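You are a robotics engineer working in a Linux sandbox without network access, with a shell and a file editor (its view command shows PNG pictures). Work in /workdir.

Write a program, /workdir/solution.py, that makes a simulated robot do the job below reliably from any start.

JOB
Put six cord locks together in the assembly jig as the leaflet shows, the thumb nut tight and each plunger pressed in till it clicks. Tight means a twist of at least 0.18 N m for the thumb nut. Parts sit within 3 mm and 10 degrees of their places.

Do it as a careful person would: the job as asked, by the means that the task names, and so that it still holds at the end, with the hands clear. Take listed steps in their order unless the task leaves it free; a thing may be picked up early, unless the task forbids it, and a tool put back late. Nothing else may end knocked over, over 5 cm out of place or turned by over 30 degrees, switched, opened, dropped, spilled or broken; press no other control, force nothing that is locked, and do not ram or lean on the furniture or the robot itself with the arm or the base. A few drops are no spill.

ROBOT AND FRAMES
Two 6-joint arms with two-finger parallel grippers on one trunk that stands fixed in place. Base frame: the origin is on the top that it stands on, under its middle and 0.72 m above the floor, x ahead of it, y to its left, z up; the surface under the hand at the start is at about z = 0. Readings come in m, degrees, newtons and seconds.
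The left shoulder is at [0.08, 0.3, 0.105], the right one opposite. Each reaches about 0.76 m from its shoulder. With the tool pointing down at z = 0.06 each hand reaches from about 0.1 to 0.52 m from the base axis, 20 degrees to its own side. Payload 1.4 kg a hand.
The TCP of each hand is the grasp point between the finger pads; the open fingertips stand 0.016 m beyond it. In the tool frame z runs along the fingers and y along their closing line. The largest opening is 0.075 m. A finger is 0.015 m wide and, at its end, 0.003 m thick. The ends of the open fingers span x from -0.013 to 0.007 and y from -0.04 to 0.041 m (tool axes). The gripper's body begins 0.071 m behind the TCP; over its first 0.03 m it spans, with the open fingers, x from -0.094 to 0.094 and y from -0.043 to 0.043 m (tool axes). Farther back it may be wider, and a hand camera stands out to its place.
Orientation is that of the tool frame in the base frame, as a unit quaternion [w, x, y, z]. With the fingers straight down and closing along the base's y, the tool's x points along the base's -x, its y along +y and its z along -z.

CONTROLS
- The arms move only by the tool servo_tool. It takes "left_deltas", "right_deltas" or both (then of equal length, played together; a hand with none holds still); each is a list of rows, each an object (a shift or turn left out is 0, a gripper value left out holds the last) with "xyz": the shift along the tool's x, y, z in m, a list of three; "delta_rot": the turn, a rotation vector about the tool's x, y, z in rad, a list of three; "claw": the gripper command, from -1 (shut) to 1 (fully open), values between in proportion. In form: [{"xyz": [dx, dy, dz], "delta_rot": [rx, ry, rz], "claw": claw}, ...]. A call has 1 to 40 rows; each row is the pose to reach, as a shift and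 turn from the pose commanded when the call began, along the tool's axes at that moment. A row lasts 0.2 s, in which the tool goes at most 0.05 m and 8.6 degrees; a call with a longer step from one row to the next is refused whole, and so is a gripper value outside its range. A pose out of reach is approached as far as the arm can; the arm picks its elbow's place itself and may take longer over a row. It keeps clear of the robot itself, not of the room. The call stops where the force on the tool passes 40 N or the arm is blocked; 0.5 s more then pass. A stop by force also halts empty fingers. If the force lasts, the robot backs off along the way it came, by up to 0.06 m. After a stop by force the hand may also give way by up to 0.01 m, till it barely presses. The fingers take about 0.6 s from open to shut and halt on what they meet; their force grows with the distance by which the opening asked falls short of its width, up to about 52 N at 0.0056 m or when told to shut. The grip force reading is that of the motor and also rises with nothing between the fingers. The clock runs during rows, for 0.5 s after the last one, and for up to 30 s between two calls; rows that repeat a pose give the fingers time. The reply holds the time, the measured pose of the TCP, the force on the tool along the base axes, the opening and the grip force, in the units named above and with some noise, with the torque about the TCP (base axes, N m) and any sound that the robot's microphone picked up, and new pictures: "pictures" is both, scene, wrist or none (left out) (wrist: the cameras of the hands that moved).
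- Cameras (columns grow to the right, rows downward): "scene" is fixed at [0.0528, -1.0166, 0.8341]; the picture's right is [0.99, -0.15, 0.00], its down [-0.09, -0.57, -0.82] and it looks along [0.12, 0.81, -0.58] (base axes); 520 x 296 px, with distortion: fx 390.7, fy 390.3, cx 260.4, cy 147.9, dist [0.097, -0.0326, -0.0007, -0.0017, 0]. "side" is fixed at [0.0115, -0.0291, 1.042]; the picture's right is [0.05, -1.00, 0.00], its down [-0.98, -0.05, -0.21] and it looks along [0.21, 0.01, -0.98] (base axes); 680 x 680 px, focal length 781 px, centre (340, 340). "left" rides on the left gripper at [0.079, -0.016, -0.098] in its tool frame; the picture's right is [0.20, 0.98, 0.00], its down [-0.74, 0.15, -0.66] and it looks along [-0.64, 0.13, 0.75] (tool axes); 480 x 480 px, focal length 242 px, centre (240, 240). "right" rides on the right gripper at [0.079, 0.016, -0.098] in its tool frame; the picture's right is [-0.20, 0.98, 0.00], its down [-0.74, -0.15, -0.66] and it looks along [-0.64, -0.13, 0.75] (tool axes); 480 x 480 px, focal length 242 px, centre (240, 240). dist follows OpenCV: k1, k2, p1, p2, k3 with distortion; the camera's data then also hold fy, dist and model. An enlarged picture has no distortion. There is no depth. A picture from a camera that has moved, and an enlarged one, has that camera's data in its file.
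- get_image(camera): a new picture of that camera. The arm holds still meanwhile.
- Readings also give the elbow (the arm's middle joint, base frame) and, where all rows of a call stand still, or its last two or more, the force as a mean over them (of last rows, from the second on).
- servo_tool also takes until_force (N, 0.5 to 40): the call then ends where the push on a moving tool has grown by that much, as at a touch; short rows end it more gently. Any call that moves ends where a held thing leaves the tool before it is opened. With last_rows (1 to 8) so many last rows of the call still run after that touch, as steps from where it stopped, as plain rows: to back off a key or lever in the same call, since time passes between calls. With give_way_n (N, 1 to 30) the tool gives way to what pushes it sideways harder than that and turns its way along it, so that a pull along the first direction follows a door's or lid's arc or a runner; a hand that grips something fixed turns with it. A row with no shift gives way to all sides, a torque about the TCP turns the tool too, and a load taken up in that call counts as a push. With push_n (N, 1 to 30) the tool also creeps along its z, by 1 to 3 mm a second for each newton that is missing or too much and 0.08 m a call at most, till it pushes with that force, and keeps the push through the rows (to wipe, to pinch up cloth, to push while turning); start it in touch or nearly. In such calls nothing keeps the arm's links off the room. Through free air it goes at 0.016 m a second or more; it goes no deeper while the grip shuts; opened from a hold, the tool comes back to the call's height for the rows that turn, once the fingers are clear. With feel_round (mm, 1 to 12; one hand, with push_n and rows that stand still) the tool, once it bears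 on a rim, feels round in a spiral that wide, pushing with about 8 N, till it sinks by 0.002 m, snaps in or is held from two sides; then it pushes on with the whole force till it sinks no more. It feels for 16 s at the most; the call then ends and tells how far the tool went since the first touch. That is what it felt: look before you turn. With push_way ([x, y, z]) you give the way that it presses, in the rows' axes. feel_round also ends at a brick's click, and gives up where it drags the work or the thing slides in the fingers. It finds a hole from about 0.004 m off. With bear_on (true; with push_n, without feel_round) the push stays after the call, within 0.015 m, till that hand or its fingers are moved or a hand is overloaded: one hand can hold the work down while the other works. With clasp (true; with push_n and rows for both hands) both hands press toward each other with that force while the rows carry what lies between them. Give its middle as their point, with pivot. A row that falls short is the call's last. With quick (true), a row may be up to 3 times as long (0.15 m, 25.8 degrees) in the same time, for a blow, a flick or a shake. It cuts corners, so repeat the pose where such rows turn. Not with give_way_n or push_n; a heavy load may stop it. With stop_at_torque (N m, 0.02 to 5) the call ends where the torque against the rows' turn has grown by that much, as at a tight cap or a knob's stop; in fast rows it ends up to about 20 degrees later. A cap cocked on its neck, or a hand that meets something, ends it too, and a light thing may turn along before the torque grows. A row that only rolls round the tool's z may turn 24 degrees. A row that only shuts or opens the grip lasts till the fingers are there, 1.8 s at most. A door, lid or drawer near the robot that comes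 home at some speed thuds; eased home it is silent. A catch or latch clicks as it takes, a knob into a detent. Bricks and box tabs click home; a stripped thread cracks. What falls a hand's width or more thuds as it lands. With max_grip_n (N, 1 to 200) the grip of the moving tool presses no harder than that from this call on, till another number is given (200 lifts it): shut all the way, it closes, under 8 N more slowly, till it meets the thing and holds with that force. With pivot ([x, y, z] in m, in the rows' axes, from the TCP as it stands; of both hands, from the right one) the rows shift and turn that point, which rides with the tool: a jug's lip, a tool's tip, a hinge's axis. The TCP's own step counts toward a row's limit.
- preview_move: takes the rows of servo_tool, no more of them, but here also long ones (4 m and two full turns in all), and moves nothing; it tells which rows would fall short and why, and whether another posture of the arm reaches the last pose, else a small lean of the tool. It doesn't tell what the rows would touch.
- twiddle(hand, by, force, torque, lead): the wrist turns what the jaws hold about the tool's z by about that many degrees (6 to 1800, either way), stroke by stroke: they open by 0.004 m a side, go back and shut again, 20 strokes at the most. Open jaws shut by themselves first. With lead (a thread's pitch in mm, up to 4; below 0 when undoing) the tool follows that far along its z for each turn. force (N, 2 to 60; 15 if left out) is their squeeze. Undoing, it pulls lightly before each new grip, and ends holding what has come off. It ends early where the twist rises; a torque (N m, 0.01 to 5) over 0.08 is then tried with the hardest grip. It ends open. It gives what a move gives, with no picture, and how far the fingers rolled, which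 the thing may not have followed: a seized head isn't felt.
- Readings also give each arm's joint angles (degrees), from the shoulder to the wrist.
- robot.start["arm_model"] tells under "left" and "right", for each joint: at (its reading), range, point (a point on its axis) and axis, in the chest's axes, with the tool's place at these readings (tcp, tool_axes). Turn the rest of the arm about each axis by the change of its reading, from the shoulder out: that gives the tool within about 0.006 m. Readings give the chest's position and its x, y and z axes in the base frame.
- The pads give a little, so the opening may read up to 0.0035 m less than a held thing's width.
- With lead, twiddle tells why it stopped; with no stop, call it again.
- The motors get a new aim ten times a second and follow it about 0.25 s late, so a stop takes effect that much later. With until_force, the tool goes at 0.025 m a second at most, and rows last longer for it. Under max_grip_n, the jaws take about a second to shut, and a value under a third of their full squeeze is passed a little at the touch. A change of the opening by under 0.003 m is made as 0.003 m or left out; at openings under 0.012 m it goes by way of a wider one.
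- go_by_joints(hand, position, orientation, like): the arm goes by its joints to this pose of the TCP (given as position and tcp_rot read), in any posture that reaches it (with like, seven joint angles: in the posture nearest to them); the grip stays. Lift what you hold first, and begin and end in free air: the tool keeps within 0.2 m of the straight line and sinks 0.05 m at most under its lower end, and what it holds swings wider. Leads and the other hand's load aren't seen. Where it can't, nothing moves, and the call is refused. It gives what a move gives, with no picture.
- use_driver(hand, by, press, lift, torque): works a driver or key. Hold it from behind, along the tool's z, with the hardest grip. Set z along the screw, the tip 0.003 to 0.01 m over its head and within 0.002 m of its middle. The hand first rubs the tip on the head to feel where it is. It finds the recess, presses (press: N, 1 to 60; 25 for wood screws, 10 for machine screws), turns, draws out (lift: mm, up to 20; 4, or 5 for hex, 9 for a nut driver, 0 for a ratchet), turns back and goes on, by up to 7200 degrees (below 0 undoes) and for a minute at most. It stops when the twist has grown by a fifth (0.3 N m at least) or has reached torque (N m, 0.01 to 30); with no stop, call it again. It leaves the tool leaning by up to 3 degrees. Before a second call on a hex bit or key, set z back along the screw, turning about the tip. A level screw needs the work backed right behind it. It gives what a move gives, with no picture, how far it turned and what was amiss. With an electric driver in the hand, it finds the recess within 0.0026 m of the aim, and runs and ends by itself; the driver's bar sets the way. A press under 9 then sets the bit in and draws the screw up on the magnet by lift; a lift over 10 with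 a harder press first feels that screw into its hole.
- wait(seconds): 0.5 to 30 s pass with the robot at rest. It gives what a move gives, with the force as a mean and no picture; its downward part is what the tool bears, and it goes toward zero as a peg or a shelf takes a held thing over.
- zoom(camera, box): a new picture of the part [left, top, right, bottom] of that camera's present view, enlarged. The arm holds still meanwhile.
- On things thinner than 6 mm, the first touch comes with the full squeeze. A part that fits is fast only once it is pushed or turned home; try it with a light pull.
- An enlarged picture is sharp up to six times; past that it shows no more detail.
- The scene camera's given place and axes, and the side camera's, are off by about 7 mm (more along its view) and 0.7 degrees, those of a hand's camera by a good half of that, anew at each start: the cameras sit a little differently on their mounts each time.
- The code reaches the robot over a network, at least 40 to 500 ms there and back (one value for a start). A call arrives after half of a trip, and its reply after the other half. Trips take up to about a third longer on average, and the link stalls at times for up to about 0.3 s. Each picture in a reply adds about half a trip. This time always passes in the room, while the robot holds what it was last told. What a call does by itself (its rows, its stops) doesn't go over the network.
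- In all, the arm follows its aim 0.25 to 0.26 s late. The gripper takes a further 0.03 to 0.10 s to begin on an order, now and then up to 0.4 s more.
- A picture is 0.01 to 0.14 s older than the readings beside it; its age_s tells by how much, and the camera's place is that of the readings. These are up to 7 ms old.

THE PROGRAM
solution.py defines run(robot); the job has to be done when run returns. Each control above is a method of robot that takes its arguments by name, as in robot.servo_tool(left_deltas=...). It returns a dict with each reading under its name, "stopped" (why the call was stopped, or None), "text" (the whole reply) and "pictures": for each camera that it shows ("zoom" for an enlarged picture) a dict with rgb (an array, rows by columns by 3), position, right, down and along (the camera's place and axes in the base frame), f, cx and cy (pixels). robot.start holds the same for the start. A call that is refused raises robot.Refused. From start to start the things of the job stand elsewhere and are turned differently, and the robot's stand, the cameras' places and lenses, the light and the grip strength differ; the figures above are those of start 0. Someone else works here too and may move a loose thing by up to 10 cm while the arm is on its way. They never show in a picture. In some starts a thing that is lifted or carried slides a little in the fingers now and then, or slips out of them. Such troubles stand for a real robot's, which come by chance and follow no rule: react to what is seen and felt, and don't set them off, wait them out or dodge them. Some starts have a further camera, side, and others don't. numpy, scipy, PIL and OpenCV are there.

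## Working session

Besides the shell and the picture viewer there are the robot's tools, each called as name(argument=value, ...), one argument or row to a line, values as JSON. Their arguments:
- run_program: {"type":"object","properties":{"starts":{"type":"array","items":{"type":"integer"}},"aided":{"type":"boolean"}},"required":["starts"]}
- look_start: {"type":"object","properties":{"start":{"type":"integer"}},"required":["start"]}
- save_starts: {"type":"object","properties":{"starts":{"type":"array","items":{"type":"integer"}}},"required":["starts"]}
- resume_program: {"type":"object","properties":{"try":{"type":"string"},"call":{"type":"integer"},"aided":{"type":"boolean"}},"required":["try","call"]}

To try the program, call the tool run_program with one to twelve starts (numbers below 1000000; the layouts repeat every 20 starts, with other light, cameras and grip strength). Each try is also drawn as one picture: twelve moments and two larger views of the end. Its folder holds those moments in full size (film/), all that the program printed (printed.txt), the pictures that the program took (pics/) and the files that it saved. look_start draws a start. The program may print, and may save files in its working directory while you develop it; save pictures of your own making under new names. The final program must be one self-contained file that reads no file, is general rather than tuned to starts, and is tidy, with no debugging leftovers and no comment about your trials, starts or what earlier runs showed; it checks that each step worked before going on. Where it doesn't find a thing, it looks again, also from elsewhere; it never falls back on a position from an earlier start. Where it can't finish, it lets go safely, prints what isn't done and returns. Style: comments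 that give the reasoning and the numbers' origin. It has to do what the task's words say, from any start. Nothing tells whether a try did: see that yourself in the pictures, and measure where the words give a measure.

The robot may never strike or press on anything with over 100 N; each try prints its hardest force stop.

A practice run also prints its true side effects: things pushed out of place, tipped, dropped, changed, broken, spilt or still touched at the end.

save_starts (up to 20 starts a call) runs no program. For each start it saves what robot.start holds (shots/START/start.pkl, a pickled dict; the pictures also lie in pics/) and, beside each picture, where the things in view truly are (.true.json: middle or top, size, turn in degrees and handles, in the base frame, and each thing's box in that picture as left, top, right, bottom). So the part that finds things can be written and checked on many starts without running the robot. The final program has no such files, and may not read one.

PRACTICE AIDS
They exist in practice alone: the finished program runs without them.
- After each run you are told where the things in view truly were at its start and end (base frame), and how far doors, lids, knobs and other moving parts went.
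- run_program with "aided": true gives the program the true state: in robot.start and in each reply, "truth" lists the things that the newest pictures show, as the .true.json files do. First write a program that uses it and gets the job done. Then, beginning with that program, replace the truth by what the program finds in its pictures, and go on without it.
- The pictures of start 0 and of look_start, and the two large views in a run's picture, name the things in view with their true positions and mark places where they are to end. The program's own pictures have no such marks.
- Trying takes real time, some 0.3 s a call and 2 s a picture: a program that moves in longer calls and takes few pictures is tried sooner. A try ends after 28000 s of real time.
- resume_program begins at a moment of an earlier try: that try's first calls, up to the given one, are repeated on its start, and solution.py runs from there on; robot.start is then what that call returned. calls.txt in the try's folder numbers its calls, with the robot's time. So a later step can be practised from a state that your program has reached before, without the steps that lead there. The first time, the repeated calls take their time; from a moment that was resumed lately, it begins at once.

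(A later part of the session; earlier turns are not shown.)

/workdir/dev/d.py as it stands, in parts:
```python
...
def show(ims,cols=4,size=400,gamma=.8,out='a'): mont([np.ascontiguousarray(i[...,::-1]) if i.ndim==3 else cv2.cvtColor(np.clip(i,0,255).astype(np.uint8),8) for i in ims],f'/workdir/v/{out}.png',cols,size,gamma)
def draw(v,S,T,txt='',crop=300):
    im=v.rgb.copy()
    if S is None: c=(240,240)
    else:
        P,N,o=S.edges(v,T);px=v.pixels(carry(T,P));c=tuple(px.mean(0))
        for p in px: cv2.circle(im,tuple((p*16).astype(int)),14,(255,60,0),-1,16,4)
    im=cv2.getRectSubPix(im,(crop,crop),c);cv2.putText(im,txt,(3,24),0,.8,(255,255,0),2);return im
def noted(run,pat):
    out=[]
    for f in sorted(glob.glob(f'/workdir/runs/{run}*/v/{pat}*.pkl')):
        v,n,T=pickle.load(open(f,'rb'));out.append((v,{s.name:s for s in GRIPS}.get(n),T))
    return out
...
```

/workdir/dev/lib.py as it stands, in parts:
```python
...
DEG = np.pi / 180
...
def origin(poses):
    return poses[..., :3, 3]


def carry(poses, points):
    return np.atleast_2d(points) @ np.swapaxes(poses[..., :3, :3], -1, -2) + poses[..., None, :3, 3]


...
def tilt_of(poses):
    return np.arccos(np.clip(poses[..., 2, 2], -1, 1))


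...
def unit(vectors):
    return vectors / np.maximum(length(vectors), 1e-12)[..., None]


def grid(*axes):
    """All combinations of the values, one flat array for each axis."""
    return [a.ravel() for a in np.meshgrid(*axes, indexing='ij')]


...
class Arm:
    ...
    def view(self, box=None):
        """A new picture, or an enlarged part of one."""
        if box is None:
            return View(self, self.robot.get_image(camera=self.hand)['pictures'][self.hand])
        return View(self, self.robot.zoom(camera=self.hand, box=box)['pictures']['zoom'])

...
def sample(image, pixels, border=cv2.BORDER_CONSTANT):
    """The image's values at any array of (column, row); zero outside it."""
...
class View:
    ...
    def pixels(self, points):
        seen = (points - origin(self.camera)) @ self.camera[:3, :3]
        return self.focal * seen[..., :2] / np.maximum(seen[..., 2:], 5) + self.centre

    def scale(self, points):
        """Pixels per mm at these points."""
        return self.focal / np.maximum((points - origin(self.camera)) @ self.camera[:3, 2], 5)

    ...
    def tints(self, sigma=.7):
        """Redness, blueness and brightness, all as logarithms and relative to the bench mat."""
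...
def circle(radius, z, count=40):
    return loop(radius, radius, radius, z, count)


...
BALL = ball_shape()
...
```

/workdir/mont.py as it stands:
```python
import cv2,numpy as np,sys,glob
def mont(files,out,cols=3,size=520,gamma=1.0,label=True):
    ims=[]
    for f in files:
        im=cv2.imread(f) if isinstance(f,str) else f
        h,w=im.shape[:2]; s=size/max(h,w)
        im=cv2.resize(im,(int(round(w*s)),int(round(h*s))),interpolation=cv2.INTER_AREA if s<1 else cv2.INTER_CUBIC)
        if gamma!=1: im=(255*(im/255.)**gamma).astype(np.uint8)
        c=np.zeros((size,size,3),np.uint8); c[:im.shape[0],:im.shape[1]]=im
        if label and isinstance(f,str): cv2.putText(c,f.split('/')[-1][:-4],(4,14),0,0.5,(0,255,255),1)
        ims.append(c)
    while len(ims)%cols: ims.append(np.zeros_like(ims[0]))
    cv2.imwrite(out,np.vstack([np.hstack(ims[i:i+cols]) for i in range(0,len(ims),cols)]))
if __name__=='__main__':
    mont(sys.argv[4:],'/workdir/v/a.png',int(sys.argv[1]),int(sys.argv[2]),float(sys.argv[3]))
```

```bash
cd /workdir && ./lg 032_start202 536 551 " lag " | tr '\n' ';'; echo; ./lg 032_start202 712 790 " lag \| line "; cat > dev/vv.py <<'E'
from d import *
import sys
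run=sys.argv[1];ims=[]
for n in sys.argv[2].split(','):
    for f in sorted(glob.glob(f'/workdir/runs/{run}/v/{n if "*" in n else "%04d_*"%int(n)}.jpg')): ims.append(cv2.imread(f)[...,::-1])
show(ims,int(sys.argv[3]) if len(sys.argv)>3 else 4,int(sys.argv[4]) if len(sys.argv)>4 else 360,.8)
E
python3 dev/vv.py 032_start202 554,557,560,563,730,733,748,751
```

```text
538 stroke -0.08 stopped in row 2 (left hand): the torque grew by the amount asked; the commanded pose is now the measured one;542 tight 104.93 0.20;543 tight 102.91 0.21;544 tight 100.99 0.35;545 tight 98.82 0.39;546 tight 96.52 0.33;547 tight 94.22 0.49;551 measure 0.71 [-0.17 0.1 -0.05] [0. -0. -0.];551 move spring [292.81 121.13 5. ] 16.46 left True [0. 0. 1.];
712 hold 6.10 0.69 [0.36 0.08 -0.03] [0. 0. -0.]
720 at [-0.38 0.25 0.07] [2.7, 2.8, 1.0] None
727 socket
727 move spring [294.45 120.87 5. ] 11.59 left True [0. 0. 1.]
730 track 0.33 0.70 [0.61 -1.2 0.03]
733 inspect [294.45 120.87 5. ] 0.00 ('spring', ([294.46, 120.58, 5. ]), (0.0), 0.7)
733 TROUBLE the spring isn't where it was
733 move spring [294.46 120.58 5. ] 12.96 left True [0. 0. 1.]
736 track 0.47 0.70 [-0.82 -1.15 -0.05]
738 track 0.47 0.70 [0. 0. 0.]
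740 track 0.45 0.70 [-0.27 -0.38 -0.02]
747 track 0.38 0.70 [0.87 0.47 0.06]
751 inspect [293.37 119.05 4.93] 0.00 ('spring', ([293.92, 120.56, 5. ]), (0.0), 0.7)
751 TROUBLE the spring isn't where it was
751 move spring [293.92 120.56 5. ] 14.69 left True [0. 0. 1.]
754 track 0.47 0.70 [-0.15 -1.02 -0.02]
757 track 0.37 0.70 [0.67 -0.16 0.04]
761 inspect [293.77 119.54 4.98] 0.00 ('spring', ([294.04, 120.44, 5. ]), (0.0), 0.7)
761 TROUBLE the spring isn't where it was
761 move spring [294.04 120.44 5. ] 15.16 left True [0. 0. 1.]
764 track 0.35 0.70 [0.54 -0.88 0.02]
767 inspect [294.04 120.44 5. ] 0.00 ('spring', ([294.68, 120.75, 5. ]), (0.0), 0.7)
767 TROUBLE the spring isn't where it was
767 move spring [294.68 120.75 5. ] 13.79 left True [0. 0. 1.]
770 track 0.33 0.70 [0.54 -0.88 0.02]
773 inspect [294.68 120.75 5. ] 0.00 ('spring', ([294.35, 120.74, 5. ]), (0.0), 0.7)
773 TROUBLE the spring isn't where it was
773 move spring [294.35 120.74 5. ] 12.68 left True [0. 0. 1.]
776 track 0.40 0.70 [0.13 -0.64 0. ]
779 inspect [294.35 120.74 5. ] 0.00 ('spring', ([294.38, 120.15, 5. ]), (0.0), 0.7)
779 TROUBLE the spring isn't where it was
779 move spring [294.38 120.15 5. ] 16.28 left True [0. 0. 1.]
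```

View /workdir/v/a.png

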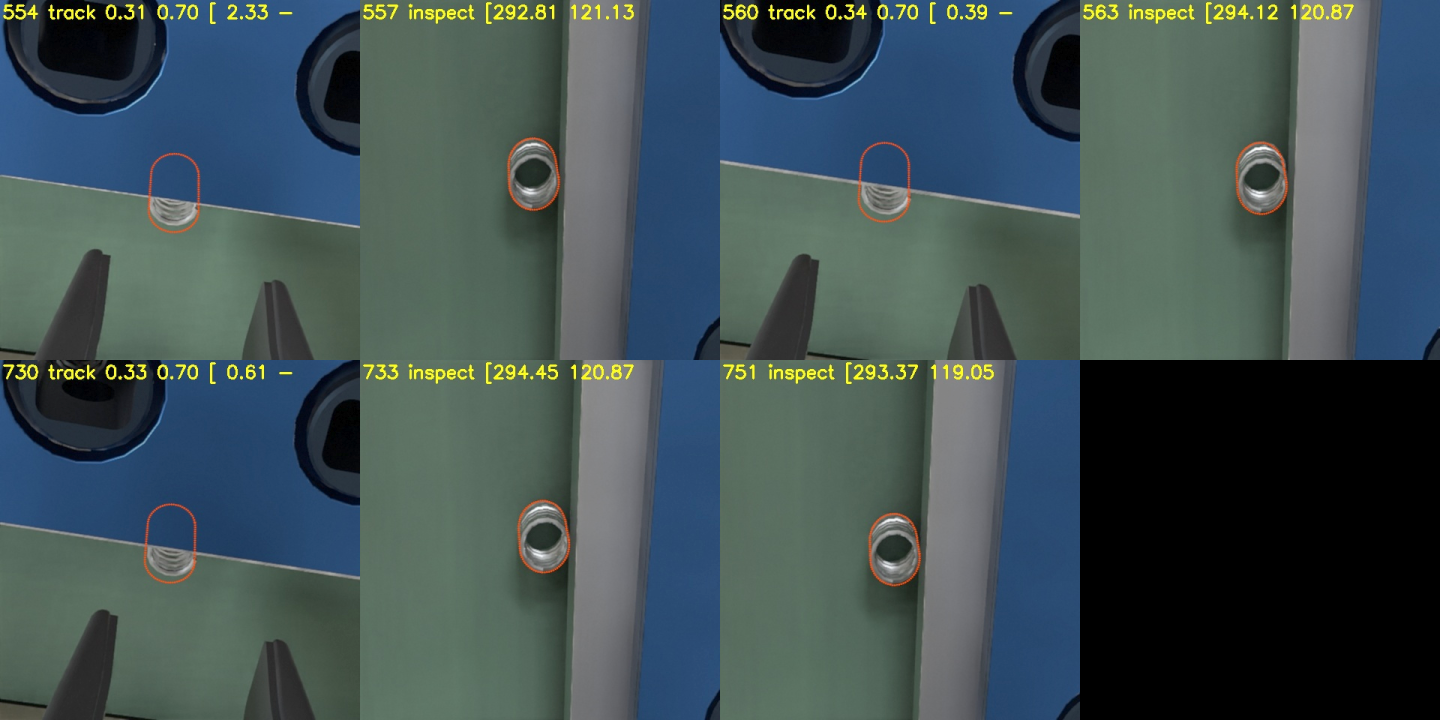

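```bash
cd /workdir && ./lg 032_start203 335 465 " lag \| line "; echo; ./lg 032_start204 195 230 " lag "; ./lg 032_start204 355 400 " line "
```

```text
345 hold 17.30 0.98 [-0.14 0.03 -0.01] [-0.12 -0.88 -0.24]
345 at [-0.38 0.17 -0.46] [1.0, 0.0, 3.5] None
349 measure 0.93 [-0.08 0.14 0.83] [0.55 -0.68 -0.13]
349 move ball [394.37 336.89 11.5 ] 3.80 left True [-0.06 0.07 1. ]
352 track 0.83 0.50 [-0.88 -1.09 -0.06]
355 track 0.80 0.59 [-0.14 1.52 -0.01]
357 track 0.80 0.58 [-0.23 0.07 -0.02]
357 down [0.54 0.33 0.47]
360 hold 17.00 0.83 [-0.45 -0.27 -0.03] [0.84 -1.41 -0.91]
362 hold 17.00 0.88 [-0.12 0.11 -0.01] [-0.69 -3.72 1.35]
371 hold 17.00 0.76 [0.21 -0.09 0.03] [0.85 2.35 -1.11]
371 at [0.11 1.61 1.65] [1.2, -1.9, 4.3] None
375 measure 0.82 [-0.23 -0.13 0.48] [-0.52 -1.16 0.53]
375 move ball [503.86 151.72 10.75] 5.15 left True [0.03 0.07 1. ]
377 track 0.80 0.75 [1.4 1.99 -0.18]
379 track 0.76 0.68 [-0.32 -1.48 0.12]
381 track 0.77 0.71 [-0.35 -0.24 0.02]
385 track 0.73 0.59 [0.26 0.42 -0.04]
385 down [-0.07 -0.48 -0.57]
388 hold 17.30 0.92 [0.32 -0.21 0.02] [-0.05 -5.61 1.85]
427 TROUBLE the left arm has no clear way
445 TROUBLE the left arm has no clear way
463 TROUBLE the left arm has no clear way

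195 line [0.66 1.22 0.28] [0.39 0.22 -0.02]
197 line [0.12 0.91 -1.07] [0.02 -0.11 -0.08]
199 line [0.41 0.07 -0.12] [-0.14 -0.07 -0.13]
201 hold 17.20 0.96 [-0.17 -0.01 -0.01] [0.08 -1.09 -0.63]
201 at [0.76 -0.78 0.51] [-0.2, 0.6, 1.9] None
205 measure 0.56 [0.2 -0.16 1.63] [9.15 -0.25 1.61]
208 inspect [267.72 84.43 20.21] 9 ('ball', ([266.16, 83.22, 19.2 ]), (0.0), np.float64(0.82))
208 TROUBLE the ball doesn't sit right
208 move ball [266.16 83.22 19.2 ] 4.39 left True [-0. 0. 1.]
210 track 0.74 0.85 [1.06 0.89 -0.04]
212 track 0.60 0.53 [-0.03 -0.6 0.05]
214 track 0.55 0.40 [-1.97 1.68 -0.09]
216 track 0.69 0.49 [0.65 1.02 -0.03]
221 track 0.55 0.45 [-0.02 -0.26 0.01]
221 down [-0.17 0.88 0.28]
224 hold 17.50 0.56 [-0.44 0.14 -0.17] [-2.21 -9.71 -1.42]
226 hold 17.50 0.85 [-0.81 0.11 -0.18] [-0.96 -7.62 0.92]
229 line [0.58 -0.21 -0.26] [-0.25 0.28 -0.01]
355 lag [-1.76 0.9 0.63]
360 lag [0.11 0.41 0.36]
363 lag [0.81 0.55 1.47]
380 rolled [213.75 -11.61 11.1 ] 90.19 (([217., -15., 9.]), -57.0, 90)
380 inspect [210.57 -11.19 11.78] 0.00 ('ball', ([213.58, -11.72, 11.1 ]), (90.0), np.float64(0.91))
380 TROUBLE something is in the way of the right hand
380 move ball [213.58 -11.72 11.1 ] 19.75 right False [0. -1. -0.]
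383 track 0.69 0.46 [-0.67 -0.35 -0.27]
385 lag [0.4 0.66 -1.53]
387 lag [0.77 0.15 -1.46]
388 track 0.63 0.33 [-0.71 0.25 -0.36]
388 down [0.3 0.22 0.22]
391 lag [-0.04 -0.7 -0.65]
392 hold 20.50 0.75 [-0.25 0.1 0.05] [-0.24 0.08 -0.88]
396 hold 20.50 0.74 [0.08 -0.07 0.05] [-0.55 0.66 1.13]
397 lag [0.3 0.69 0.18]
398 lag [-1.05 1.01 -1.74]
399 lag [-1.72 1.15 -2.71]
400 lag [-3.1 1.09 -3.48]
```

```bash
cd /workdir && sed -n '386,430p' runs/032_start203/replies.txt | sed 's/{.*||//' | cut -c1-260 | awk 'NR<12 || NR%6==0' ; cat dev/t18.py | head -20; ./lg 032_start204 300 364 " line " | tr '\n' ';'; sed -n '364,365p' runs/032_start204/replies.txt | cut -c1-300
```

```text
386 servo_tool  clock: 761.0 | left_position: [0.5013, 0.1663, 0.0263] | left_tcp_rot: [0.005, 0.832, 0.553, -0.048] | left_contact_force: [5.9, -2.1, 0.3] | left_mean force: [-1.0, 0.68, -0.21] | left_wrist_torque: [-0.03, 0.0, -0.01] | left_finger_gap: 0.017
387 servo_tool  clock: 762.4 | left_position: [0.5014, 0.1663, 0.0474] | left_tcp_rot: [0.004, 0.833, 0.551, -0.049] | left_contact_force: [-2.1, 0.5, -2.3] | left_wrist_torque: [-0.02, -0.02, 0.01] | left_finger_gap: 0.0173 | left_gripper_force: 16.7 | left_j
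388 zoom  6.00 times; it has an f, cx and cy of its own
389 servo_tool  clock: 765.8 | left_position: [0.3605, -0.0177, 0.0558] | left_tcp_rot: [-0.035, 0.751, 0.659, -0.02] | left_contact_force: [-2.3, 2.0, -2.3] | left_wrist_torque: [-0.06, 0.0, -0.03] | left_finger_gap: 0.0173 | left_gripper_force: 17.0 | left_j
391 servo_tool  clock: 767.6 | left_position: [0.3609, -0.0176, 0.0558] | left_tcp_rot: [-0.034, 0.752, 0.658, -0.018] | left_contact_force: [-0.5, 0.9, -1.0] | left_mean force: [-0.65, 0.53, -0.17] | left_wrist_torque: [-0.02, 0.03, -0.03] | left_finger_gap: 
392 preview_move  left hand would fall short: row 1, 2, 3 (row 1: joint 4 at its end (1 is at the shoulder); short by 0.046 m and 4.0 degrees; another posture of the arm reaches the last pose)
393 preview_move  left hand would fall short: row 1, 2, 3, 4, 5, 6, 7, 8 (row 1: joint 4 at its end (1 is at the shoulder); short by 0.057 m and 5.0 degrees; another posture of the arm reaches the last pose)
394 preview_move  left hand would fall short: row 1, 2, 3, 4, 5, 6, 7, 8 (row 1: joint 4 at its end (1 is at the shoulder); short by 0.057 m and 5.0 degrees; another posture of the arm reaches the last pose)
395 preview_move  left hand would fall short: row 1, 2, 3, 4, 5, 6, 7, 8, 9 (row 1: joint 4 at its end (1 is at the shoulder); short by 0.057 m and 5.0 degrees; another posture of the arm reaches the last pose)
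396 preview_move  left hand would fall short: row 1, 2, 3, 4, 5, 6, 7, 8, 9, 10 (row 1: joint 4 at its end (1 is at the shoulder); short by 0.057 m and 5.0 degrees; another posture of the arm reaches the last pose)
397 preview_move  left hand would fall short: row 1, 2, 3, 4, 5, 6, 7, 8, 9, 10, 11 (row 1: joint 4 at its end (1 is at the shoulder); short by 0.057 m and 5.0 degrees; another posture of the arm reaches the last pose)
398 preview_move  left hand would fall short: row 1, 2 (row 1: joint 4 at its end (1 is at the shoulder); short by 0.046 m and 4.0 degrees; another posture of the arm reaches the last pose)
404 preview_move  left hand would fall short: row 1, 2, 3, 4, 5 (row 1: joint 4 at its end (1 is at the shoulder); short by 0.072 m and 3.0 degrees; another posture of the arm reaches the last pose)
410 preview_move  left hand would fall short: row 1, 2, 3, 4, 5, 6, 7, 8, 9, 10 (row 1: joint 4 at its end (1 is at the shoulder); short by 0.06 m and 3.0 degrees; another posture of the arm reaches the last pose)
416 preview_move  left hand would fall short: row 1, 2, 3, 4, 5 (row 1: joint 4 at its end (1 is at the shoulder); short by 0.06 m and 4.0 degrees; another posture of the arm reaches the last pose)
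422 preview_move  left hand would fall short: row 1, 2, 3, 4, 5, 6, 7, 8, 9, 10 (row 1: joint 4 at its end (1 is at the shoulder); short by 0.06 m and 3.0 degrees; another posture of the arm reaches the last pose)
428 preview_move  left hand would fall short: row 1, 2, 3, 4, 5, 6, 7, 8, 9, 10 (row 1: joint 4 at its end (1 is at the shoulder); short by 0.06 m and 3.0 degrees; another posture of the arm reaches the last pose)
from d import *
def ck(run,n):
    B=pickle.load(open(f'/workdir/runs/{run}/ck/{n}.pkl','rb'))
    for p in B.scene.parts: p.shape={s.name:s for s in GRIPS}[p.shape.name]
    B.vacant={{s.name:s for s in GRIPS}[k.name]:v for k,v in B.vacant.items()}
    B.scene.__dict__.setdefault('side_wall',540)
    for a in B.arms: a.__dict__.setdefault('bumps',[])
    return B
if __name__=='__main__':
    B=ck('031_start202',830);p=B.loose(SPRING)[0];print((inverse(B.scene.jig)@p.place).round(2))
    ims=[draw(v,S,T,crop=480) for v,S,T in noted('031_start202','*inspect') if S is SPRING and length(origin(T)-p.middle)<10]
    ims+=[draw(*noted('031_start202',n)[0],n,crop=400) for n in ('0485','0493','0504','0514','0516','0541','0549') if noted('031_start202',n)]
    show(ims,4,400,.7)
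300 lag [-0.16 0.71 0.12];301 lag [-0.92 1.01 -2.07];302 lag [-1.4 1.08 -2.96];303 lag [-1.64 0.99 -2.34];305 lag [-0.83 0.05 1.66];323 rolled [212.04 -9.6 11.31] 90.19 (([216., -13., 9.]), -58.0, 90);323 inspect [213.77 -7.06 9.86] 0.00 ('ball', ([211.87, -9.71, 11.31]), (90.0), np.float64(0.87));323 move ball [211.87 -9.71 11.31] 17.69 right False [0. -1. -0.];327 track 0.66 0.37 [-0.92 -0.33 -0.35];329 lag [0.41 -1.72 -0.86];330 track 0.66 0.42 [-0.04 0.38 0.03];332 lag [0.51 -1.7 -0.73];333 track 0.65 0.36 [1.19 -1.25 0.21];335 lag [0.25 -1.2 -0.58];336 track 0.64 0.46 [-0.33 0.29 -0.08];338 lag [0.05 -1.28 -1.57];340 lag [1.22 -1.02 -1.37];342 lag [0.8 -1.03 -0.79];343 track 0.60 0.41 [-0.68 -1.05 -0.84];343 down [0.84 0.27 0.11];346 lag [1.69 -0.68 1.41];347 hold 20.10 0.56 [-0.3 -0.14 0.03] [-0.97 1.7 -0.38];351 hold 20.10 0.46 [0.37 0.46 0.27] [-2.27 2.44 -1.3 ];352 lag [-1.03 -0.2 -0.74];353 lag [-2.8 -0.76 -3.5 ];354 lag [-4.09 -0.87 -4.68];355 lag [-1.76 0.9 0.63];360 lag [0.11 0.41 0.36];363 lag [0.81 0.55 1.47];364 preview_move {'right_deltas': (16, {'xyz': [-0.01459491120751079, -0.050614048534873946, -0.008964468408245892], 'delta_rot': [0.2481906619190442, 0.5725182678803586, 1.2861827043769452]})} || every row is in reach
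365 servo_tool {'right_deltas': (16, {'xyz': [-0.01459491120751079, -0.050614048534873946, -0.008964468408245892], 'delta_rot': [0.2481906619190442, 0.5725182678803586, 1.2861827043769452], 'claw': 1.0})} || clock: 521.4 | left_position: [0.268, 0.3306, 0.1953] | left_tcp_rot: [0.171, -0.068, 0.983,
```

```bash
cd /workdir && for n in 387 389 390 391; do grep "^$n " runs/032_start203/replies.txt | sed 's/right_[^|]*|//g' | cut -c1-900; done; python3 dev/vv.py 032_start204 '0323*,0327*,0343*,0347*,0351*,0380_i*,0392*' 6 300
```

```text
387 servo_tool {'left_deltas': (2, {'xyz': [-0.0015513801956916283, -0.000565344343733102, -0.023053625693803623], 'delta_rot': [0.00043882862739077106, 7.151321293817986e-05, 0.004411276138467326]})} || clock: 762.4 | left_position: [0.5014, 0.1663, 0.0474] | left_tcp_rot: [0.004, 0.833, 0.551, -0.049] | left_contact_force: [-2.1, 0.5, -2.3] | left_wrist_torque: [-0.02, -0.02, 0.01] | left_finger_gap: 0.0173 | left_gripper_force: 16.7 | left_joint angles: [20.5, 48.9, 0.0, 52.0, 82.0, 85.2, -92.6] | left_elbow: [0.2651, 0.223, 0.278] |         left joints allow a turn about the tool's z of: [20.0, -20.0] | chest position: [-0.0001, 0.0, 0.105] | chest axes: [[1.0, 0.0, 0.0], [0.0, 1.0, 0.0], [0.0, 0.0, 1.0]]
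389 servo_tool {'left_deltas': (12, {'xyz': [-0.3081888865877747, -0.11313448780238565, 0.019250410474458256], 'delta_rot': [0.00884526157221605, 0.1358731464281024, -0.39649468413508865]})} || clock: 765.8 | left_position: [0.3605, -0.0177, 0.0558] | left_tcp_rot: [-0.035, 0.751, 0.659, -0.02] | left_contact_force: [-2.3, 2.0, -2.3] | left_wrist_torque: [-0.06, 0.0, -0.03] | left_finger_gap: 0.0173 | left_gripper_force: 17.0 | left_joint angles: [49.9, 53.5, 0.0, 42.7, 87.7, 87.6, -47.6] | left_elbow: [0.2101, 0.1221, 0.2622] | left hand out of reach, approached as far as the arm can: row 8 (row 8: joint 4 at its end (1 is at the shoulder); short by 0.031 m and 2.0 degrees) |         left joints allow a turn about the tool's z of: [70.0, 0.0] | chest position: [-0.0001, 0.0, 0.105] | chest axes: [[1.0, 0.0, 0.0], [0.0, 1.0, 0.0], [0.0, 0.0, 1.0]]
391 servo_tool {'left_deltas': (1, {'claw': np.float64(-0.19999999999999996)}), 'max_grip_n': 200} || clock: 767.6 | left_position: [0.3609, -0.0176, 0.0558] | left_tcp_rot: [-0.034, 0.752, 0.658, -0.018] | left_contact_force: [-0.5, 0.9, -1.0] | left_mean force: [-0.65, 0.53, -0.17] | left_wrist_torque: [-0.02, 0.03, -0.03] | left_finger_gap: 0.0303 | left_gripper_force: 0.1 | left_joint angles: [50.0, 53.5, 0.0, 42.7, 87.6, 87.9, -47.6] | left_elbow: [0.2091, 0.1222, 0.2618] |          left joints allow a turn about the tool's z of: [70.0, 0.0] | chest position: [-0.0001, 0.0, 0.105] | chest axes: [[1.0, 0.0, 0.0], [0.0, 1.0, 0.0], [0.0, 0.0, 1.0]]
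```

View /workdir/v/a.png

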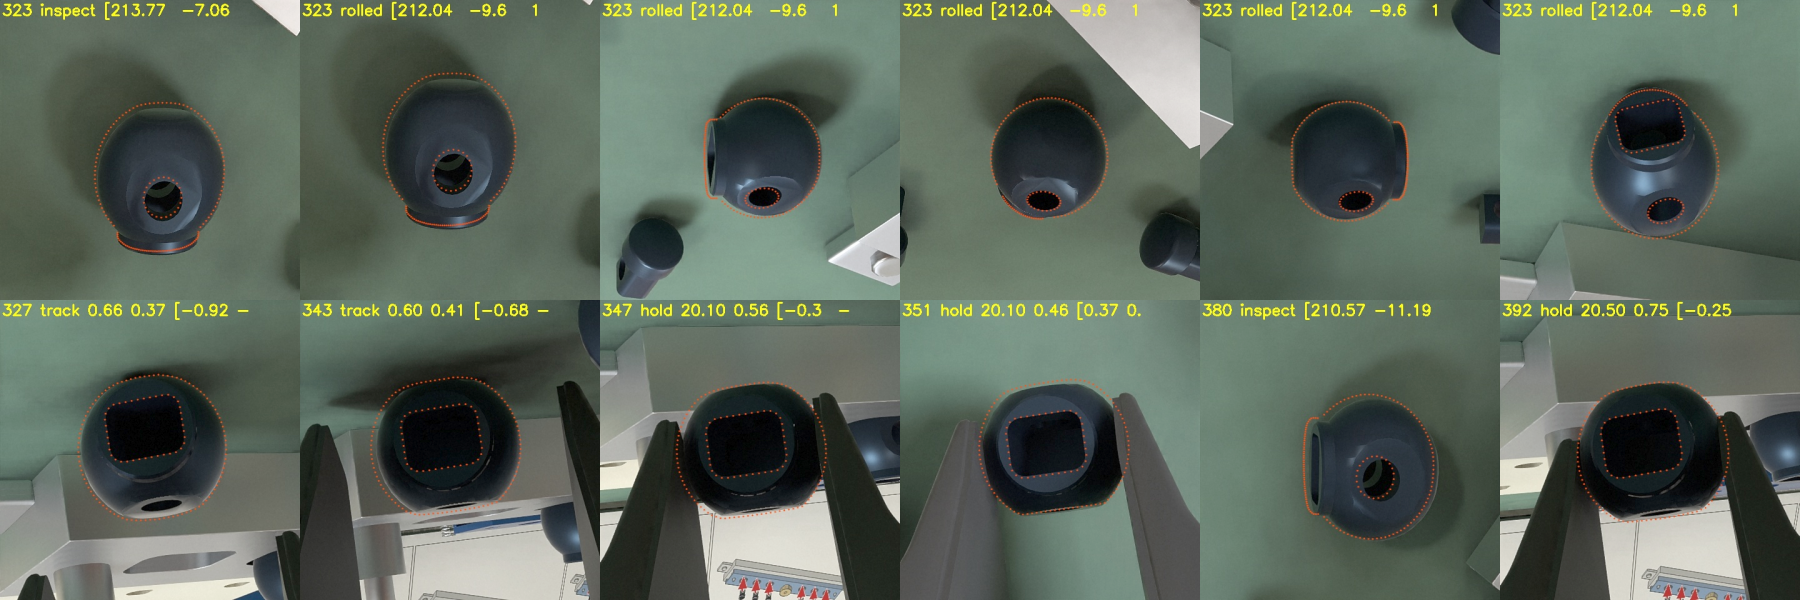

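```bash
cd /workdir && ./lg 032_start204 690 1273 " line \| lag \| stroke \| tight " | cut -c1-110 | head -90; grep -c "out of reach" runs/032_start204/replies.txt
```

```text
736 measure 0.71 [0.31 0.04 0.74] [0. -0. 0.]
736 move spring [204.52 133.51 5. ] 5.09 left True [0. 0. 1.]
739 track 0.95 0.70 [-0.11 -0.76 0.05]
741 track 0.92 0.70 [1.28 0.83 -0.09]
745 track 0.89 0.70 [-0.42 -0.12 0.03]
745 down [0.42 0.51 0.12]
748 hold 5.90 0.63 [0.06 0.28 -0. ] [-0. 0. 0.]
750 hold 5.90 0.47 [-0.32 0.07 -0.03] [-0. 0. 0.]
758 at [-0.38 -0.43 -0.59] [0.1, 0.3, 1.7] None
877 TROUBLE the left arm has no clear way
877 move spring [329.37 -83.2 5. ] 14.20 right True [0. 0. 1.]
880 track 0.82 0.70 [0.2 0.95 0. ]
882 track 0.81 0.70 [-0.72 0.14 -0.06]
884 track 0.81 0.70 [-0.29 0.38 -0.03]
887 track 0.78 0.70 [0. 0. 0.]
887 down [-0.19 -0.2 -0.16]
890 hold 5.90 0.51 [0.41 -0.22 0.01] [0. -0. -0.]
892 hold 5.90 0.48 [0. -0. -0.] [0. 0. 0.]
908 at [-0.77 -0.19 0.11] [0.4, 1.7, 0.9] None
915 socket
915 move spring [483.22 89.35 5. ] 7.01 left True [0. 0. 1.]
918 track 0.95 0.70 [1.72 0.96 -0.11]
920 track 0.94 0.70 [-0.19 -0.29 0.02]
923 track 0.93 0.70 [0.35 0.56 -0.05]
923 down [-0.37 0.09 0.06]
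926 hold 6.30 0.70 [-0.64 0.14 -0.05] [0. 0. 0.]
928 hold 6.30 0.36 [0.38 0.21 0.03] [0. -0. 0.]
934 at [0.29 0.42 -2.2 ] [0.9, -1.5, 2.1] None
941 socket
941 move spring [495.24 133.06 5. ] 5.87 left True [0. 0. 1.]
944 track 0.93 0.70 [0.18 -1.53 0.1 ]
946 track 0.93 0.70 [-0.09 0.76 -0.05]
949 track 0.93 0.70 [0.27 -0.09 0. ]
949 down [-0.04 -0.63 0.05]
952 hold 5.90 0.66 [-1.29 0.28 -0.11] [-0. 0. 0.]
954 hold 5.90 0.44 [-0.32 0.07 -0.03] [-0. 0. 0.]
962 at [0.09 0.53 -1.18] [0.2, -0.2, 0.6] None
969 socket
969 move spring [481.43 -42.2 5. ] 8.09 right True [0. 0. 1.]
971 track 0.95 0.70 [1.68 -1.31 0.1 ]
973 track 0.94 0.70 [0. 0. 0.]
980 track 0.92 0.70 [0.26 0.34 -0.02]
980 down [0.4 -0.56 1.12]
983 hold 6.30 0.77 [-0.32 -0.06 -0.02] [0. -0. -0.]
986 hold 6.30 0.66 [0.38 -0.21 0.03] [-0. -0. 0.]
998 at [-0.09 -1.59 1.03] [-0.5, -0.7, -0.3] None
1005 socket
1005 move spring [180.79 -167.36 5. ] 6.15 left True [0. 0. 1.]
1006 move spring [180.79 -167.36 5. ] 6.58 left True [0. 0. 1.]
1007 move spring [180.79 -167.36 5. ] 7.45 left True [0. 0. 1.]
1029 inspect [180.79 -167.36 5. ] 0.00 ('spring', ([180.37, -167.51, 5. ]), (0.0), 0.7)
1029 TROUBLE the left arm has no clear way
1029 move spring [180.37 -167.51 5. ] 7.95 left True [0. 0. 1.]
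1036 track 0.91 0.70 [-3.06 -1.98 0.3 ]
1039 track 0.92 0.70 [0.18 0.44 -0.03]
1044 track 0.88 0.70 [0. 0. 0.]
1044 down [-0.28 -0.06 0.27]
1048 hold 6.30 0.72 [-0.28 0.35 -0. ] [0. -0. 0.]
1051 hold 6.30 0.60 [0.34 -0.08 -0. ] [-0. 0. 0.]
1057 at [0.21 0.5 0.52] [-0.1, -0.2, 0.9] None
1063 socket
1
```

```bash
cd /workdir && awk '$1>=758 && $1<=768 || $1>=1005 && $1<=1030' runs/032_start204/replies.txt | sed 's/{.*||//' | cut -c1-150 | grep -v "get_image\|zoom"; python3 dev/vv.py 032_start204 '*socket*,0928*,0954*' 4 440
```

```text
758 servo_tool  clock: 1173.2 | left_position: [0.2695, 0.1599, 0.048] | left_tcp_rot: [0.009, 0.7, 0.714, 0.011] | left_contact_force: [0.1, 0.3, 1.7
759 servo_tool  clock: 1174.2 | left_position: [0.2695, 0.1603, 0.0477] | left_tcp_rot: [0.009, 0.698, 0.716, 0.01] | left_contact_force: [0.6, -0.1, 
760 servo_tool  clock: 1175.2 | left_position: [0.2697, 0.1603, 0.069] | left_tcp_rot: [0.009, 0.697, 0.717, 0.01] | left_contact_force: [-0.3, 0.7, -
761 preview_move  left hand would fall short: row 26, 27, 28, 29 (row 26: joint 6 at its end (1 is at the shoulder); short by 0.004 m and 103.0 degree
762 servo_tool  clock: 1176.6 | left_position: [0.27, 0.16, 0.0908] | left_tcp_rot: [0.008, 0.698, 0.716, 0.011] | left_contact_force: [-0.5, 0.1, -1.
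763 servo_tool  clock: 1179.0 | left_position: [0.2619, 0.1169, 0.0808] | left_tcp_rot: [0.009, 0.76, 0.65, 0.01] | left_contact_force: [-1.4, 1.5, -0
765 servo_tool  clock: 1185.1 | left_position: [0.2685, 0.3288, 0.193] | left_tcp_rot: [0.173, -0.066, 0.983, 0.013] | left_contact_force: [2.8, 0.6, 
766 servo_tool  clock: 1188.3 | left_position: [0.1841, 0.4096, 0.1405] | left_tcp_rot: [-0.053, 0.419, 0.89, 0.169] | left_contact_force: [-2.2, 0.3,
767 servo_tool  clock: 1191.7 | left_position: [0.2467, 0.2869, 0.1316] | left_tcp_rot: [-0.211, 0.832, 0.477, 0.188] | left_contact_force: [1.2, -1.0
768 servo_tool  clock: 1194.2 | left_position: [0.2115, 0.4019, 0.1517] | left_tcp_rot: [-0.17, 0.661, 0.714, 0.158] | left_contact_force: [0.1, -1.9,
1006 preview_move  left hand would fall short: row 22, 23, 24, 25, 26, 27, 28, 29, 30, 31, 32 (row 22: joint 6 at its end (1 is at the shoulder); shor
1007 preview_move  left hand would fall short: row 21, 22, 23, 24, 25, 26, 27, 28, 29, 30, 31, 32 (row 21: joint 6 at its end (1 is at the shoulder); 
1008 preview_move  left hand would fall short: row 13 (row 13: joint 6 at its end (1 is at the shoulder); short by 0.012 m and 192.0 degrees; another 
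1009 preview_move  left hand would fall short: row 16 (row 16: joint 6 at its end (1 is at the shoulder); short by 0.012 m and 186.0 degrees; another 
1010 preview_move  left hand would fall short: row 16 (row 16: joint 6 at its end (1 is at the shoulder); short by 0.011 m and 193.0 degrees; another 
1011 preview_move  left hand would fall short: row 16 (row 16: joint 6 at its end (1 is at the shoulder); short by 0.011 m and 193.0 degrees; another 
1012 preview_move  left hand would fall short: row 17 (row 17: joint 6 at its end (1 is at the shoulder); short by 0.013 m and 187.0 degrees; another 
1013 preview_move  left hand would fall short: row 17 (row 17: joint 6 at its end (1 is at the shoulder); short by 0.012 m and 189.0 degrees; another 
1014 preview_move  left hand would fall short: row 15 (row 15: joint 6 at its end (1 is at the shoulder); short by 0.02 m and 189.0 degrees; another p
1015 preview_move  left hand would fall short: row 18, 19, 20, 21, 22, 23, 24, 25, 26, 27 (row 18: joint 6 at its end (1 is at the shoulder); short by
1016 preview_move  left hand would fall short: row 18 (row 18: joint 6 at its end (1 is at the shoulder); short by 0.018 m and 189.0 degrees; another 
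1017 preview_move  left hand would fall short: row 18 (row 18: joint 6 at its end (1 is at the shoulder); short by 0.018 m and 189.0 degrees; another 
1018 preview_move  left hand would fall short: row 19, 20, 21, 22, 23, 24, 25, 26, 27, 28, 29 (row 19: joint 6 at its end (1 is at the shoulder); shor
1019 preview_move  left hand would fall short: row 19, 20, 21, 22, 23, 24, 25, 26, 27, 28, 29, 30 (row 19: joint 6 at its end (1 is at the shoulder); 
1020 preview_move  left hand would fall short: row 19, 20, 21, 22, 23, 24, 25, 26, 27, 28 (row 19: joint 6 at its end (1 is at the shoulder); short by
1021 preview_move  left hand would fall short: row 18, 19, 20, 21, 22, 23, 24, 25, 26, 27, 28 (row 18: joint 6 at its end (1 is at the shoulder); shor
1022 preview_move  left hand would fall short: row 19, 20, 21, 22, 23, 24, 25, 26, 27, 28, 29 (row 19: joint 6 at its end (1 is at the shoulder); shor
1023 preview_move  left hand would fall short: row 19, 20, 21, 22, 23, 24, 25, 26, 27, 28, 29 (row 19: joint 6 at its end (1 is at the shoulder); shor
1024 preview_move  left hand would fall short: row 20, 21, 22, 23, 24, 25, 26, 27, 28, 29, 30, 31 (row 20: joint 6 at its end (1 is at the shoulder); 
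1025 servo_tool  clock: 1551.2 | left_position: [0.2704, 0.102, 0.1088] | left_tcp_rot: [0.009, -0.646, 0.751, -0.138] | left_contact_force: [-0.6, 0.
1026 servo_tool  clock: 1554.9 | left_position: [0.2689, 0.3292, 0.192] | left_tcp_rot: [0.174, -0.071, 0.982, 0.012] | left_contact_force: [1.1, 0.1,
1027 servo_tool  clock: 1558.2 | left_position: [0.2689, 0.3292, 0.192] | left_tcp_rot: [0.174, -0.072, 0.982, 0.012] | left_contact_force: [1.5, -0.8
1028 servo_tool  clock: 1561.9 | left_position: [0.2689, 0.3292, 0.192] | left_tcp_rot: [0.174, -0.072, 0.982, 0.012] | left_contact_force: [1.5, -0.3
1030 servo_tool  clock: 1566.7 | left_position: [0.2689, 0.3292, 0.192] | left_tcp_rot: [0.174, -0.072, 0.982, 0.012] | left_contact_force: [0.2, -0.9
```

View /workdir/v/a.png

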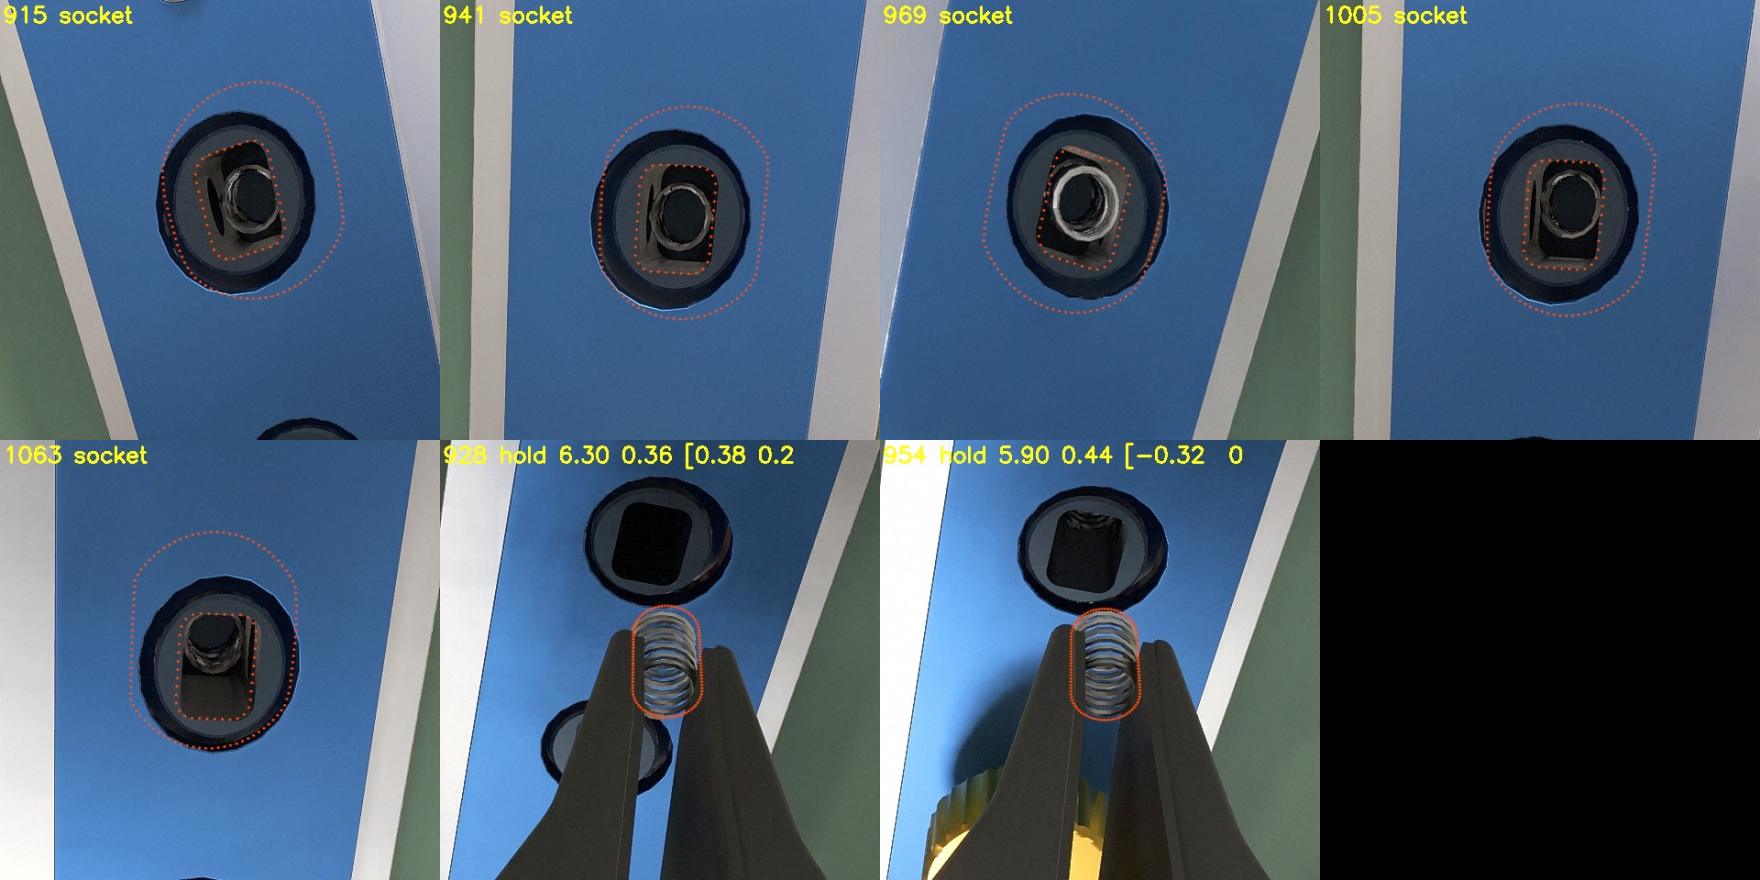

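```bash
cd /workdir && cat runs/0[23]*/replies.txt | grep -i "heard" | sed -E 's/^[0-9]+ ([a-z_]+).*(heard[^|]*).*/\1 \2/' | sed -E 's/[0-9.]+/N/g' | sort | uniq -c; cat src/e_view.py | sed -n 1,103p; ls runs/*/v/*socket*.pkl | wc -l
```

```text
      2 servo_tool heard: snap
# ---------------------------------------------------------------------------------------------
# Pictures
# ---------------------------------------------------------------------------------------------

BENCH_TINT = np.array([-.24, -.13])     # log(red / green), log(blue / green) of the green mat


def smooth(image, sigma):
    return cv2.GaussianBlur(image.astype(np.float32), (0, 0), sigma)


def ramp(values, none, full):
    return np.clip((values - none) / (full - none), 0, 1)


def disc(radius):
    return cv2.getStructuringElement(cv2.MORPH_ELLIPSE, (2 * int(radius) + 1,) * 2)


def sample(image, pixels, border=cv2.BORDER_CONSTANT):
    """The image's values at any array of (column, row); zero outside it."""
    count = pixels.size // 2
    table = np.zeros((count // 512 + 1, 512, 2), np.float32)    # remap wants a small picture
    table.reshape(-1, 2)[:count] = np.clip(pixels.reshape(-1, 2), -9, 9000)
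    values = cv2.remap(np.asarray(image, np.float32), table, None, cv2.INTER_LINEAR, borderMode=border)
    return values.reshape((-1,) + image.shape[2:])[:count].reshape(pixels.shape[:-1] + image.shape[2:])


def steepest_rise(image, pixels, normals, reach):
    """Along each normal, within reach: how far off the image rises fastest, and how fast."""
    offsets = np.arange(-reach - 2.5, reach + 2.6, .5)
    profiles = sample(image, pixels[:, None] + normals[:, None] * offsets[:, None])
    slopes = 2 * gaussian_filter1d(profiles, 1.5, order=1, axis=1)[:, 4:-4]
    best = slopes[:, 1:-1].argmax(1) + 1
    before, peak, after = (slopes[np.arange(len(best)), best + k] for k in (-1, 0, 1))
    summit = np.clip(.25 * (before - after) / np.minimum(before - 2 * peak + after, -1e-9), -.5, .5)
    return offsets[4 + best] + summit, peak * (peak >= np.maximum(before, after))


def solve(misfits, start, expected, spread, rounds=3):
    """Least squares with a prior. Misfits come in units of their noise; large ones count less."""
    steps = np.diag(spread) * 1e-3
    misfit = misfits(start)
    slopes = np.array([misfits(start + step) - misfit for step in steps]).T / 1e-3
    change = np.zeros(len(start))
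    for _ in range(rounds):
        weighted = slopes.T / (1 + (misfit + slopes @ change) ** 2 / 4)
        change = -np.linalg.solve(weighted @ slopes + np.eye(len(start)),
                                  weighted @ misfit + (start - expected) / spread)
    return start + change * spread


class View:
    """A picture of a hand camera, with the posture in which it was taken."""

    def __init__(self, arm, picture):
        self.arm, self.gap = arm, arm.gap
        self.rgb = np.ascontiguousarray(picture['rgb'], np.uint8)
        self.focal, self.centre = picture['f'], np.array([picture['cx'], picture['cy']]) - .5
        axes = Rotation.from_matrix(np.c_[picture['right'], picture['down'], picture['along']])
        given = pose(axes.as_matrix(), np.array(picture['position']) * 1000)
        self.joints = backward(inverse(arm.foot) @ given @ inverse(arm.given_mount))
        self.place()

    def place(self, yaw_play=0):
        self.tool = self.arm.tool_at(self.joints + np.r_[yaw_play, np.zeros(5)])
        self.camera = self.tool @ self.arm.mount()

    def pixels(self, points):
        seen = (points - origin(self.camera)) @ self.camera[:3, :3]
        return self.focal * seen[..., :2] / np.maximum(seen[..., 2:], 5) + self.centre

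    def scale(self, points):
        """Pixels per mm at these points."""
        return self.focal / np.maximum((points - origin(self.camera)) @ self.camera[:3, 2], 5)

    def normals(self, points, tangents):
        """In the picture: to the right of the way along an edge, outward for anticlockwise rims."""
        along = unit(self.pixels(points + tangents * .1) - self.pixels(points))
        return np.stack([-along[..., 1], along[..., 0]], -1)

    def open_part(self, margin):
        """1 where the picture shows the room, 0 within so many mm of the camera's own hand."""
        mask = np.zeros(self.rgb.shape[:2], np.uint8)
        mask[3:-3, 3:-3] = 1
        balls = np.vstack([fingers(self.gap), palm() + [0, 0, 0, 2]])
        centres = carry(self.tool, balls[:, :3])
        sight = unit(centres - origin(self.camera))
        across = unit(np.cross(sight, self.camera[:3, 0]))
        angles = np.arange(12)[:, None, None] * 30 * DEG
        rims = np.cos(angles) * across + np.sin(angles) * np.cross(sight, across)
        for outline in self.pixels(centres + rims * (balls[:, 3:] + margin)).swapaxes(0, 1):
            cv2.fillConvexPoly(mask, outline.round().astype(np.int32), 0)
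        return mask

    def tints(self, sigma=.7):
        """Redness, blueness and brightness, all as logarithms and relative to the bench mat."""
        logs = np.log(smooth(self.rgb, sigma) + np.float32([3.9, 5, 4.4]))   # black counts as mat
        tints = np.dstack([logs[..., ::2] - logs[..., 1:2], logs[..., 1]])
        few = tints[::4, ::4].reshape(-1, 3)
        bench = few[(abs(few[:, :2] - BENCH_TINT) < .125).all(1) & (few[:, 2] > np.log(40))]
        usual = np.median(bench, 0) if len(bench) > 200 else np.r_[BENCH_TINT, np.log(100)]
        return cv2.split(tints - usual.astype(np.float32))
21
```

```bash
cd /workdir && cat > dev/t20.py <<'E'
from d import *
def coil(view, ball, top=2):
    x, y = grid(np.arange(-2.4, 2.5, .2), np.arange(-1.4, 1.5, .2))
    rings = np.c_[x, y, 0 * x][:, None, None] + np.array([circle(radius, top) for radius in (3.15, 1.2, 3.9)])
    light = view.tints(.12 * view.scale(origin(ball)))[2]
    wire, inside, outside = sample(light, view.pixels(carry(ball, rings))).swapaxes(0, 1)
    a=np.median(wire - np.maximum(np.median(inside,1)[:,None], outside), 1)
    return a.max(),x[a.argmax()],y[a.argmax()]
pos=noted('03','*socket');ims=[]
for v,S,T in pos:
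    sl=np.arccos(unit(origin(v.camera)-origin(T))[2])/DEG;r=coil(v,T);print('%.0f'%sl,np.array(r),end=' | ');ims.append(draw(v,None,T,'%.2f'%r[0],240))
neg=[]
for v,S,T in noted('03','*inspect')+noted('029_start20[6-9]','*inspect'):
    if S is BALL and tilt_of(T)<.05 and unit(origin(v.camera)-origin(T))[2]>.94: neg.append((coil(v,T)[0],v,T))
neg.sort(key=lambda a:-a[0]);print('\n',len(neg),np.array([n[0] for n in neg]))
ims+=[draw(v,None,T,'N%.2f'%r,240) for r,v,T in neg[:6]]
show(ims,9,200,.6)
E
python3 dev/t20.py
```

```text
7 [ 0.65  1.2  -0.4 ] | 6 [ 0.73 -0.4   0.6 ] | 14 [ 0.88  1.6  -0.  ] | 7 [ 0.19 -1.2   0.4 ] | 8 [ 0.98  0.6  -0.8 ] | 5 [ 1.27 -0.6   0.2 ] | 13 [ 0.21  2.4  -1.  ] | 5 [1.06 0.   0.2 ] | 6 [0.74 1.   0.8 ] | 13 [ 0.31 -0.4   0.2 ] | 7 [ 0.85 -0.6  -0.  ] | 6 [ 0.81  0.8  -0.2 ] | 7 [ 0.82  0.   -0.6 ] | 14 [0.72 0.2  0.8 ] | 7 [ 0.72  1.2  -0.  ] | 8 [ 0.19 -1.6   0.6 ] | 9 [ 0.77  0.4  -0.2 ] | 6 [ 1.11  0.   -0.2 ] | 7 [ 1.54  0.4  -0.6 ] | 5 [ 0.93 -0.8   0.2 ] | 13 [0.21 1.8  0.2 ] | 
 60 [ 0.07  0.04  0.02  0.02  0.02  0.02  0.02  0.02  0.02  0.02  0.02  0.02  0.01  0.01  0.01  0.01  0.01  0.    0.    0.   -0.   -0.   -0.   -0.   -0.   -0.   -0.   -0.01 -0.01 -0.01 -0.01
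 -0.01 -0.01 -0.01 -0.01 -0.01 -0.01 -0.01 -0.01 -0.01 -0.01 -0.01 -0.01 -0.01 -0.02 -0.02 -0.02 -0.02 -0.02 -0.02 -0.03 -0.03 -0.03 -0.03 -0.03 -0.04 -0.04 -0.04 -0.05 -0.05]
```

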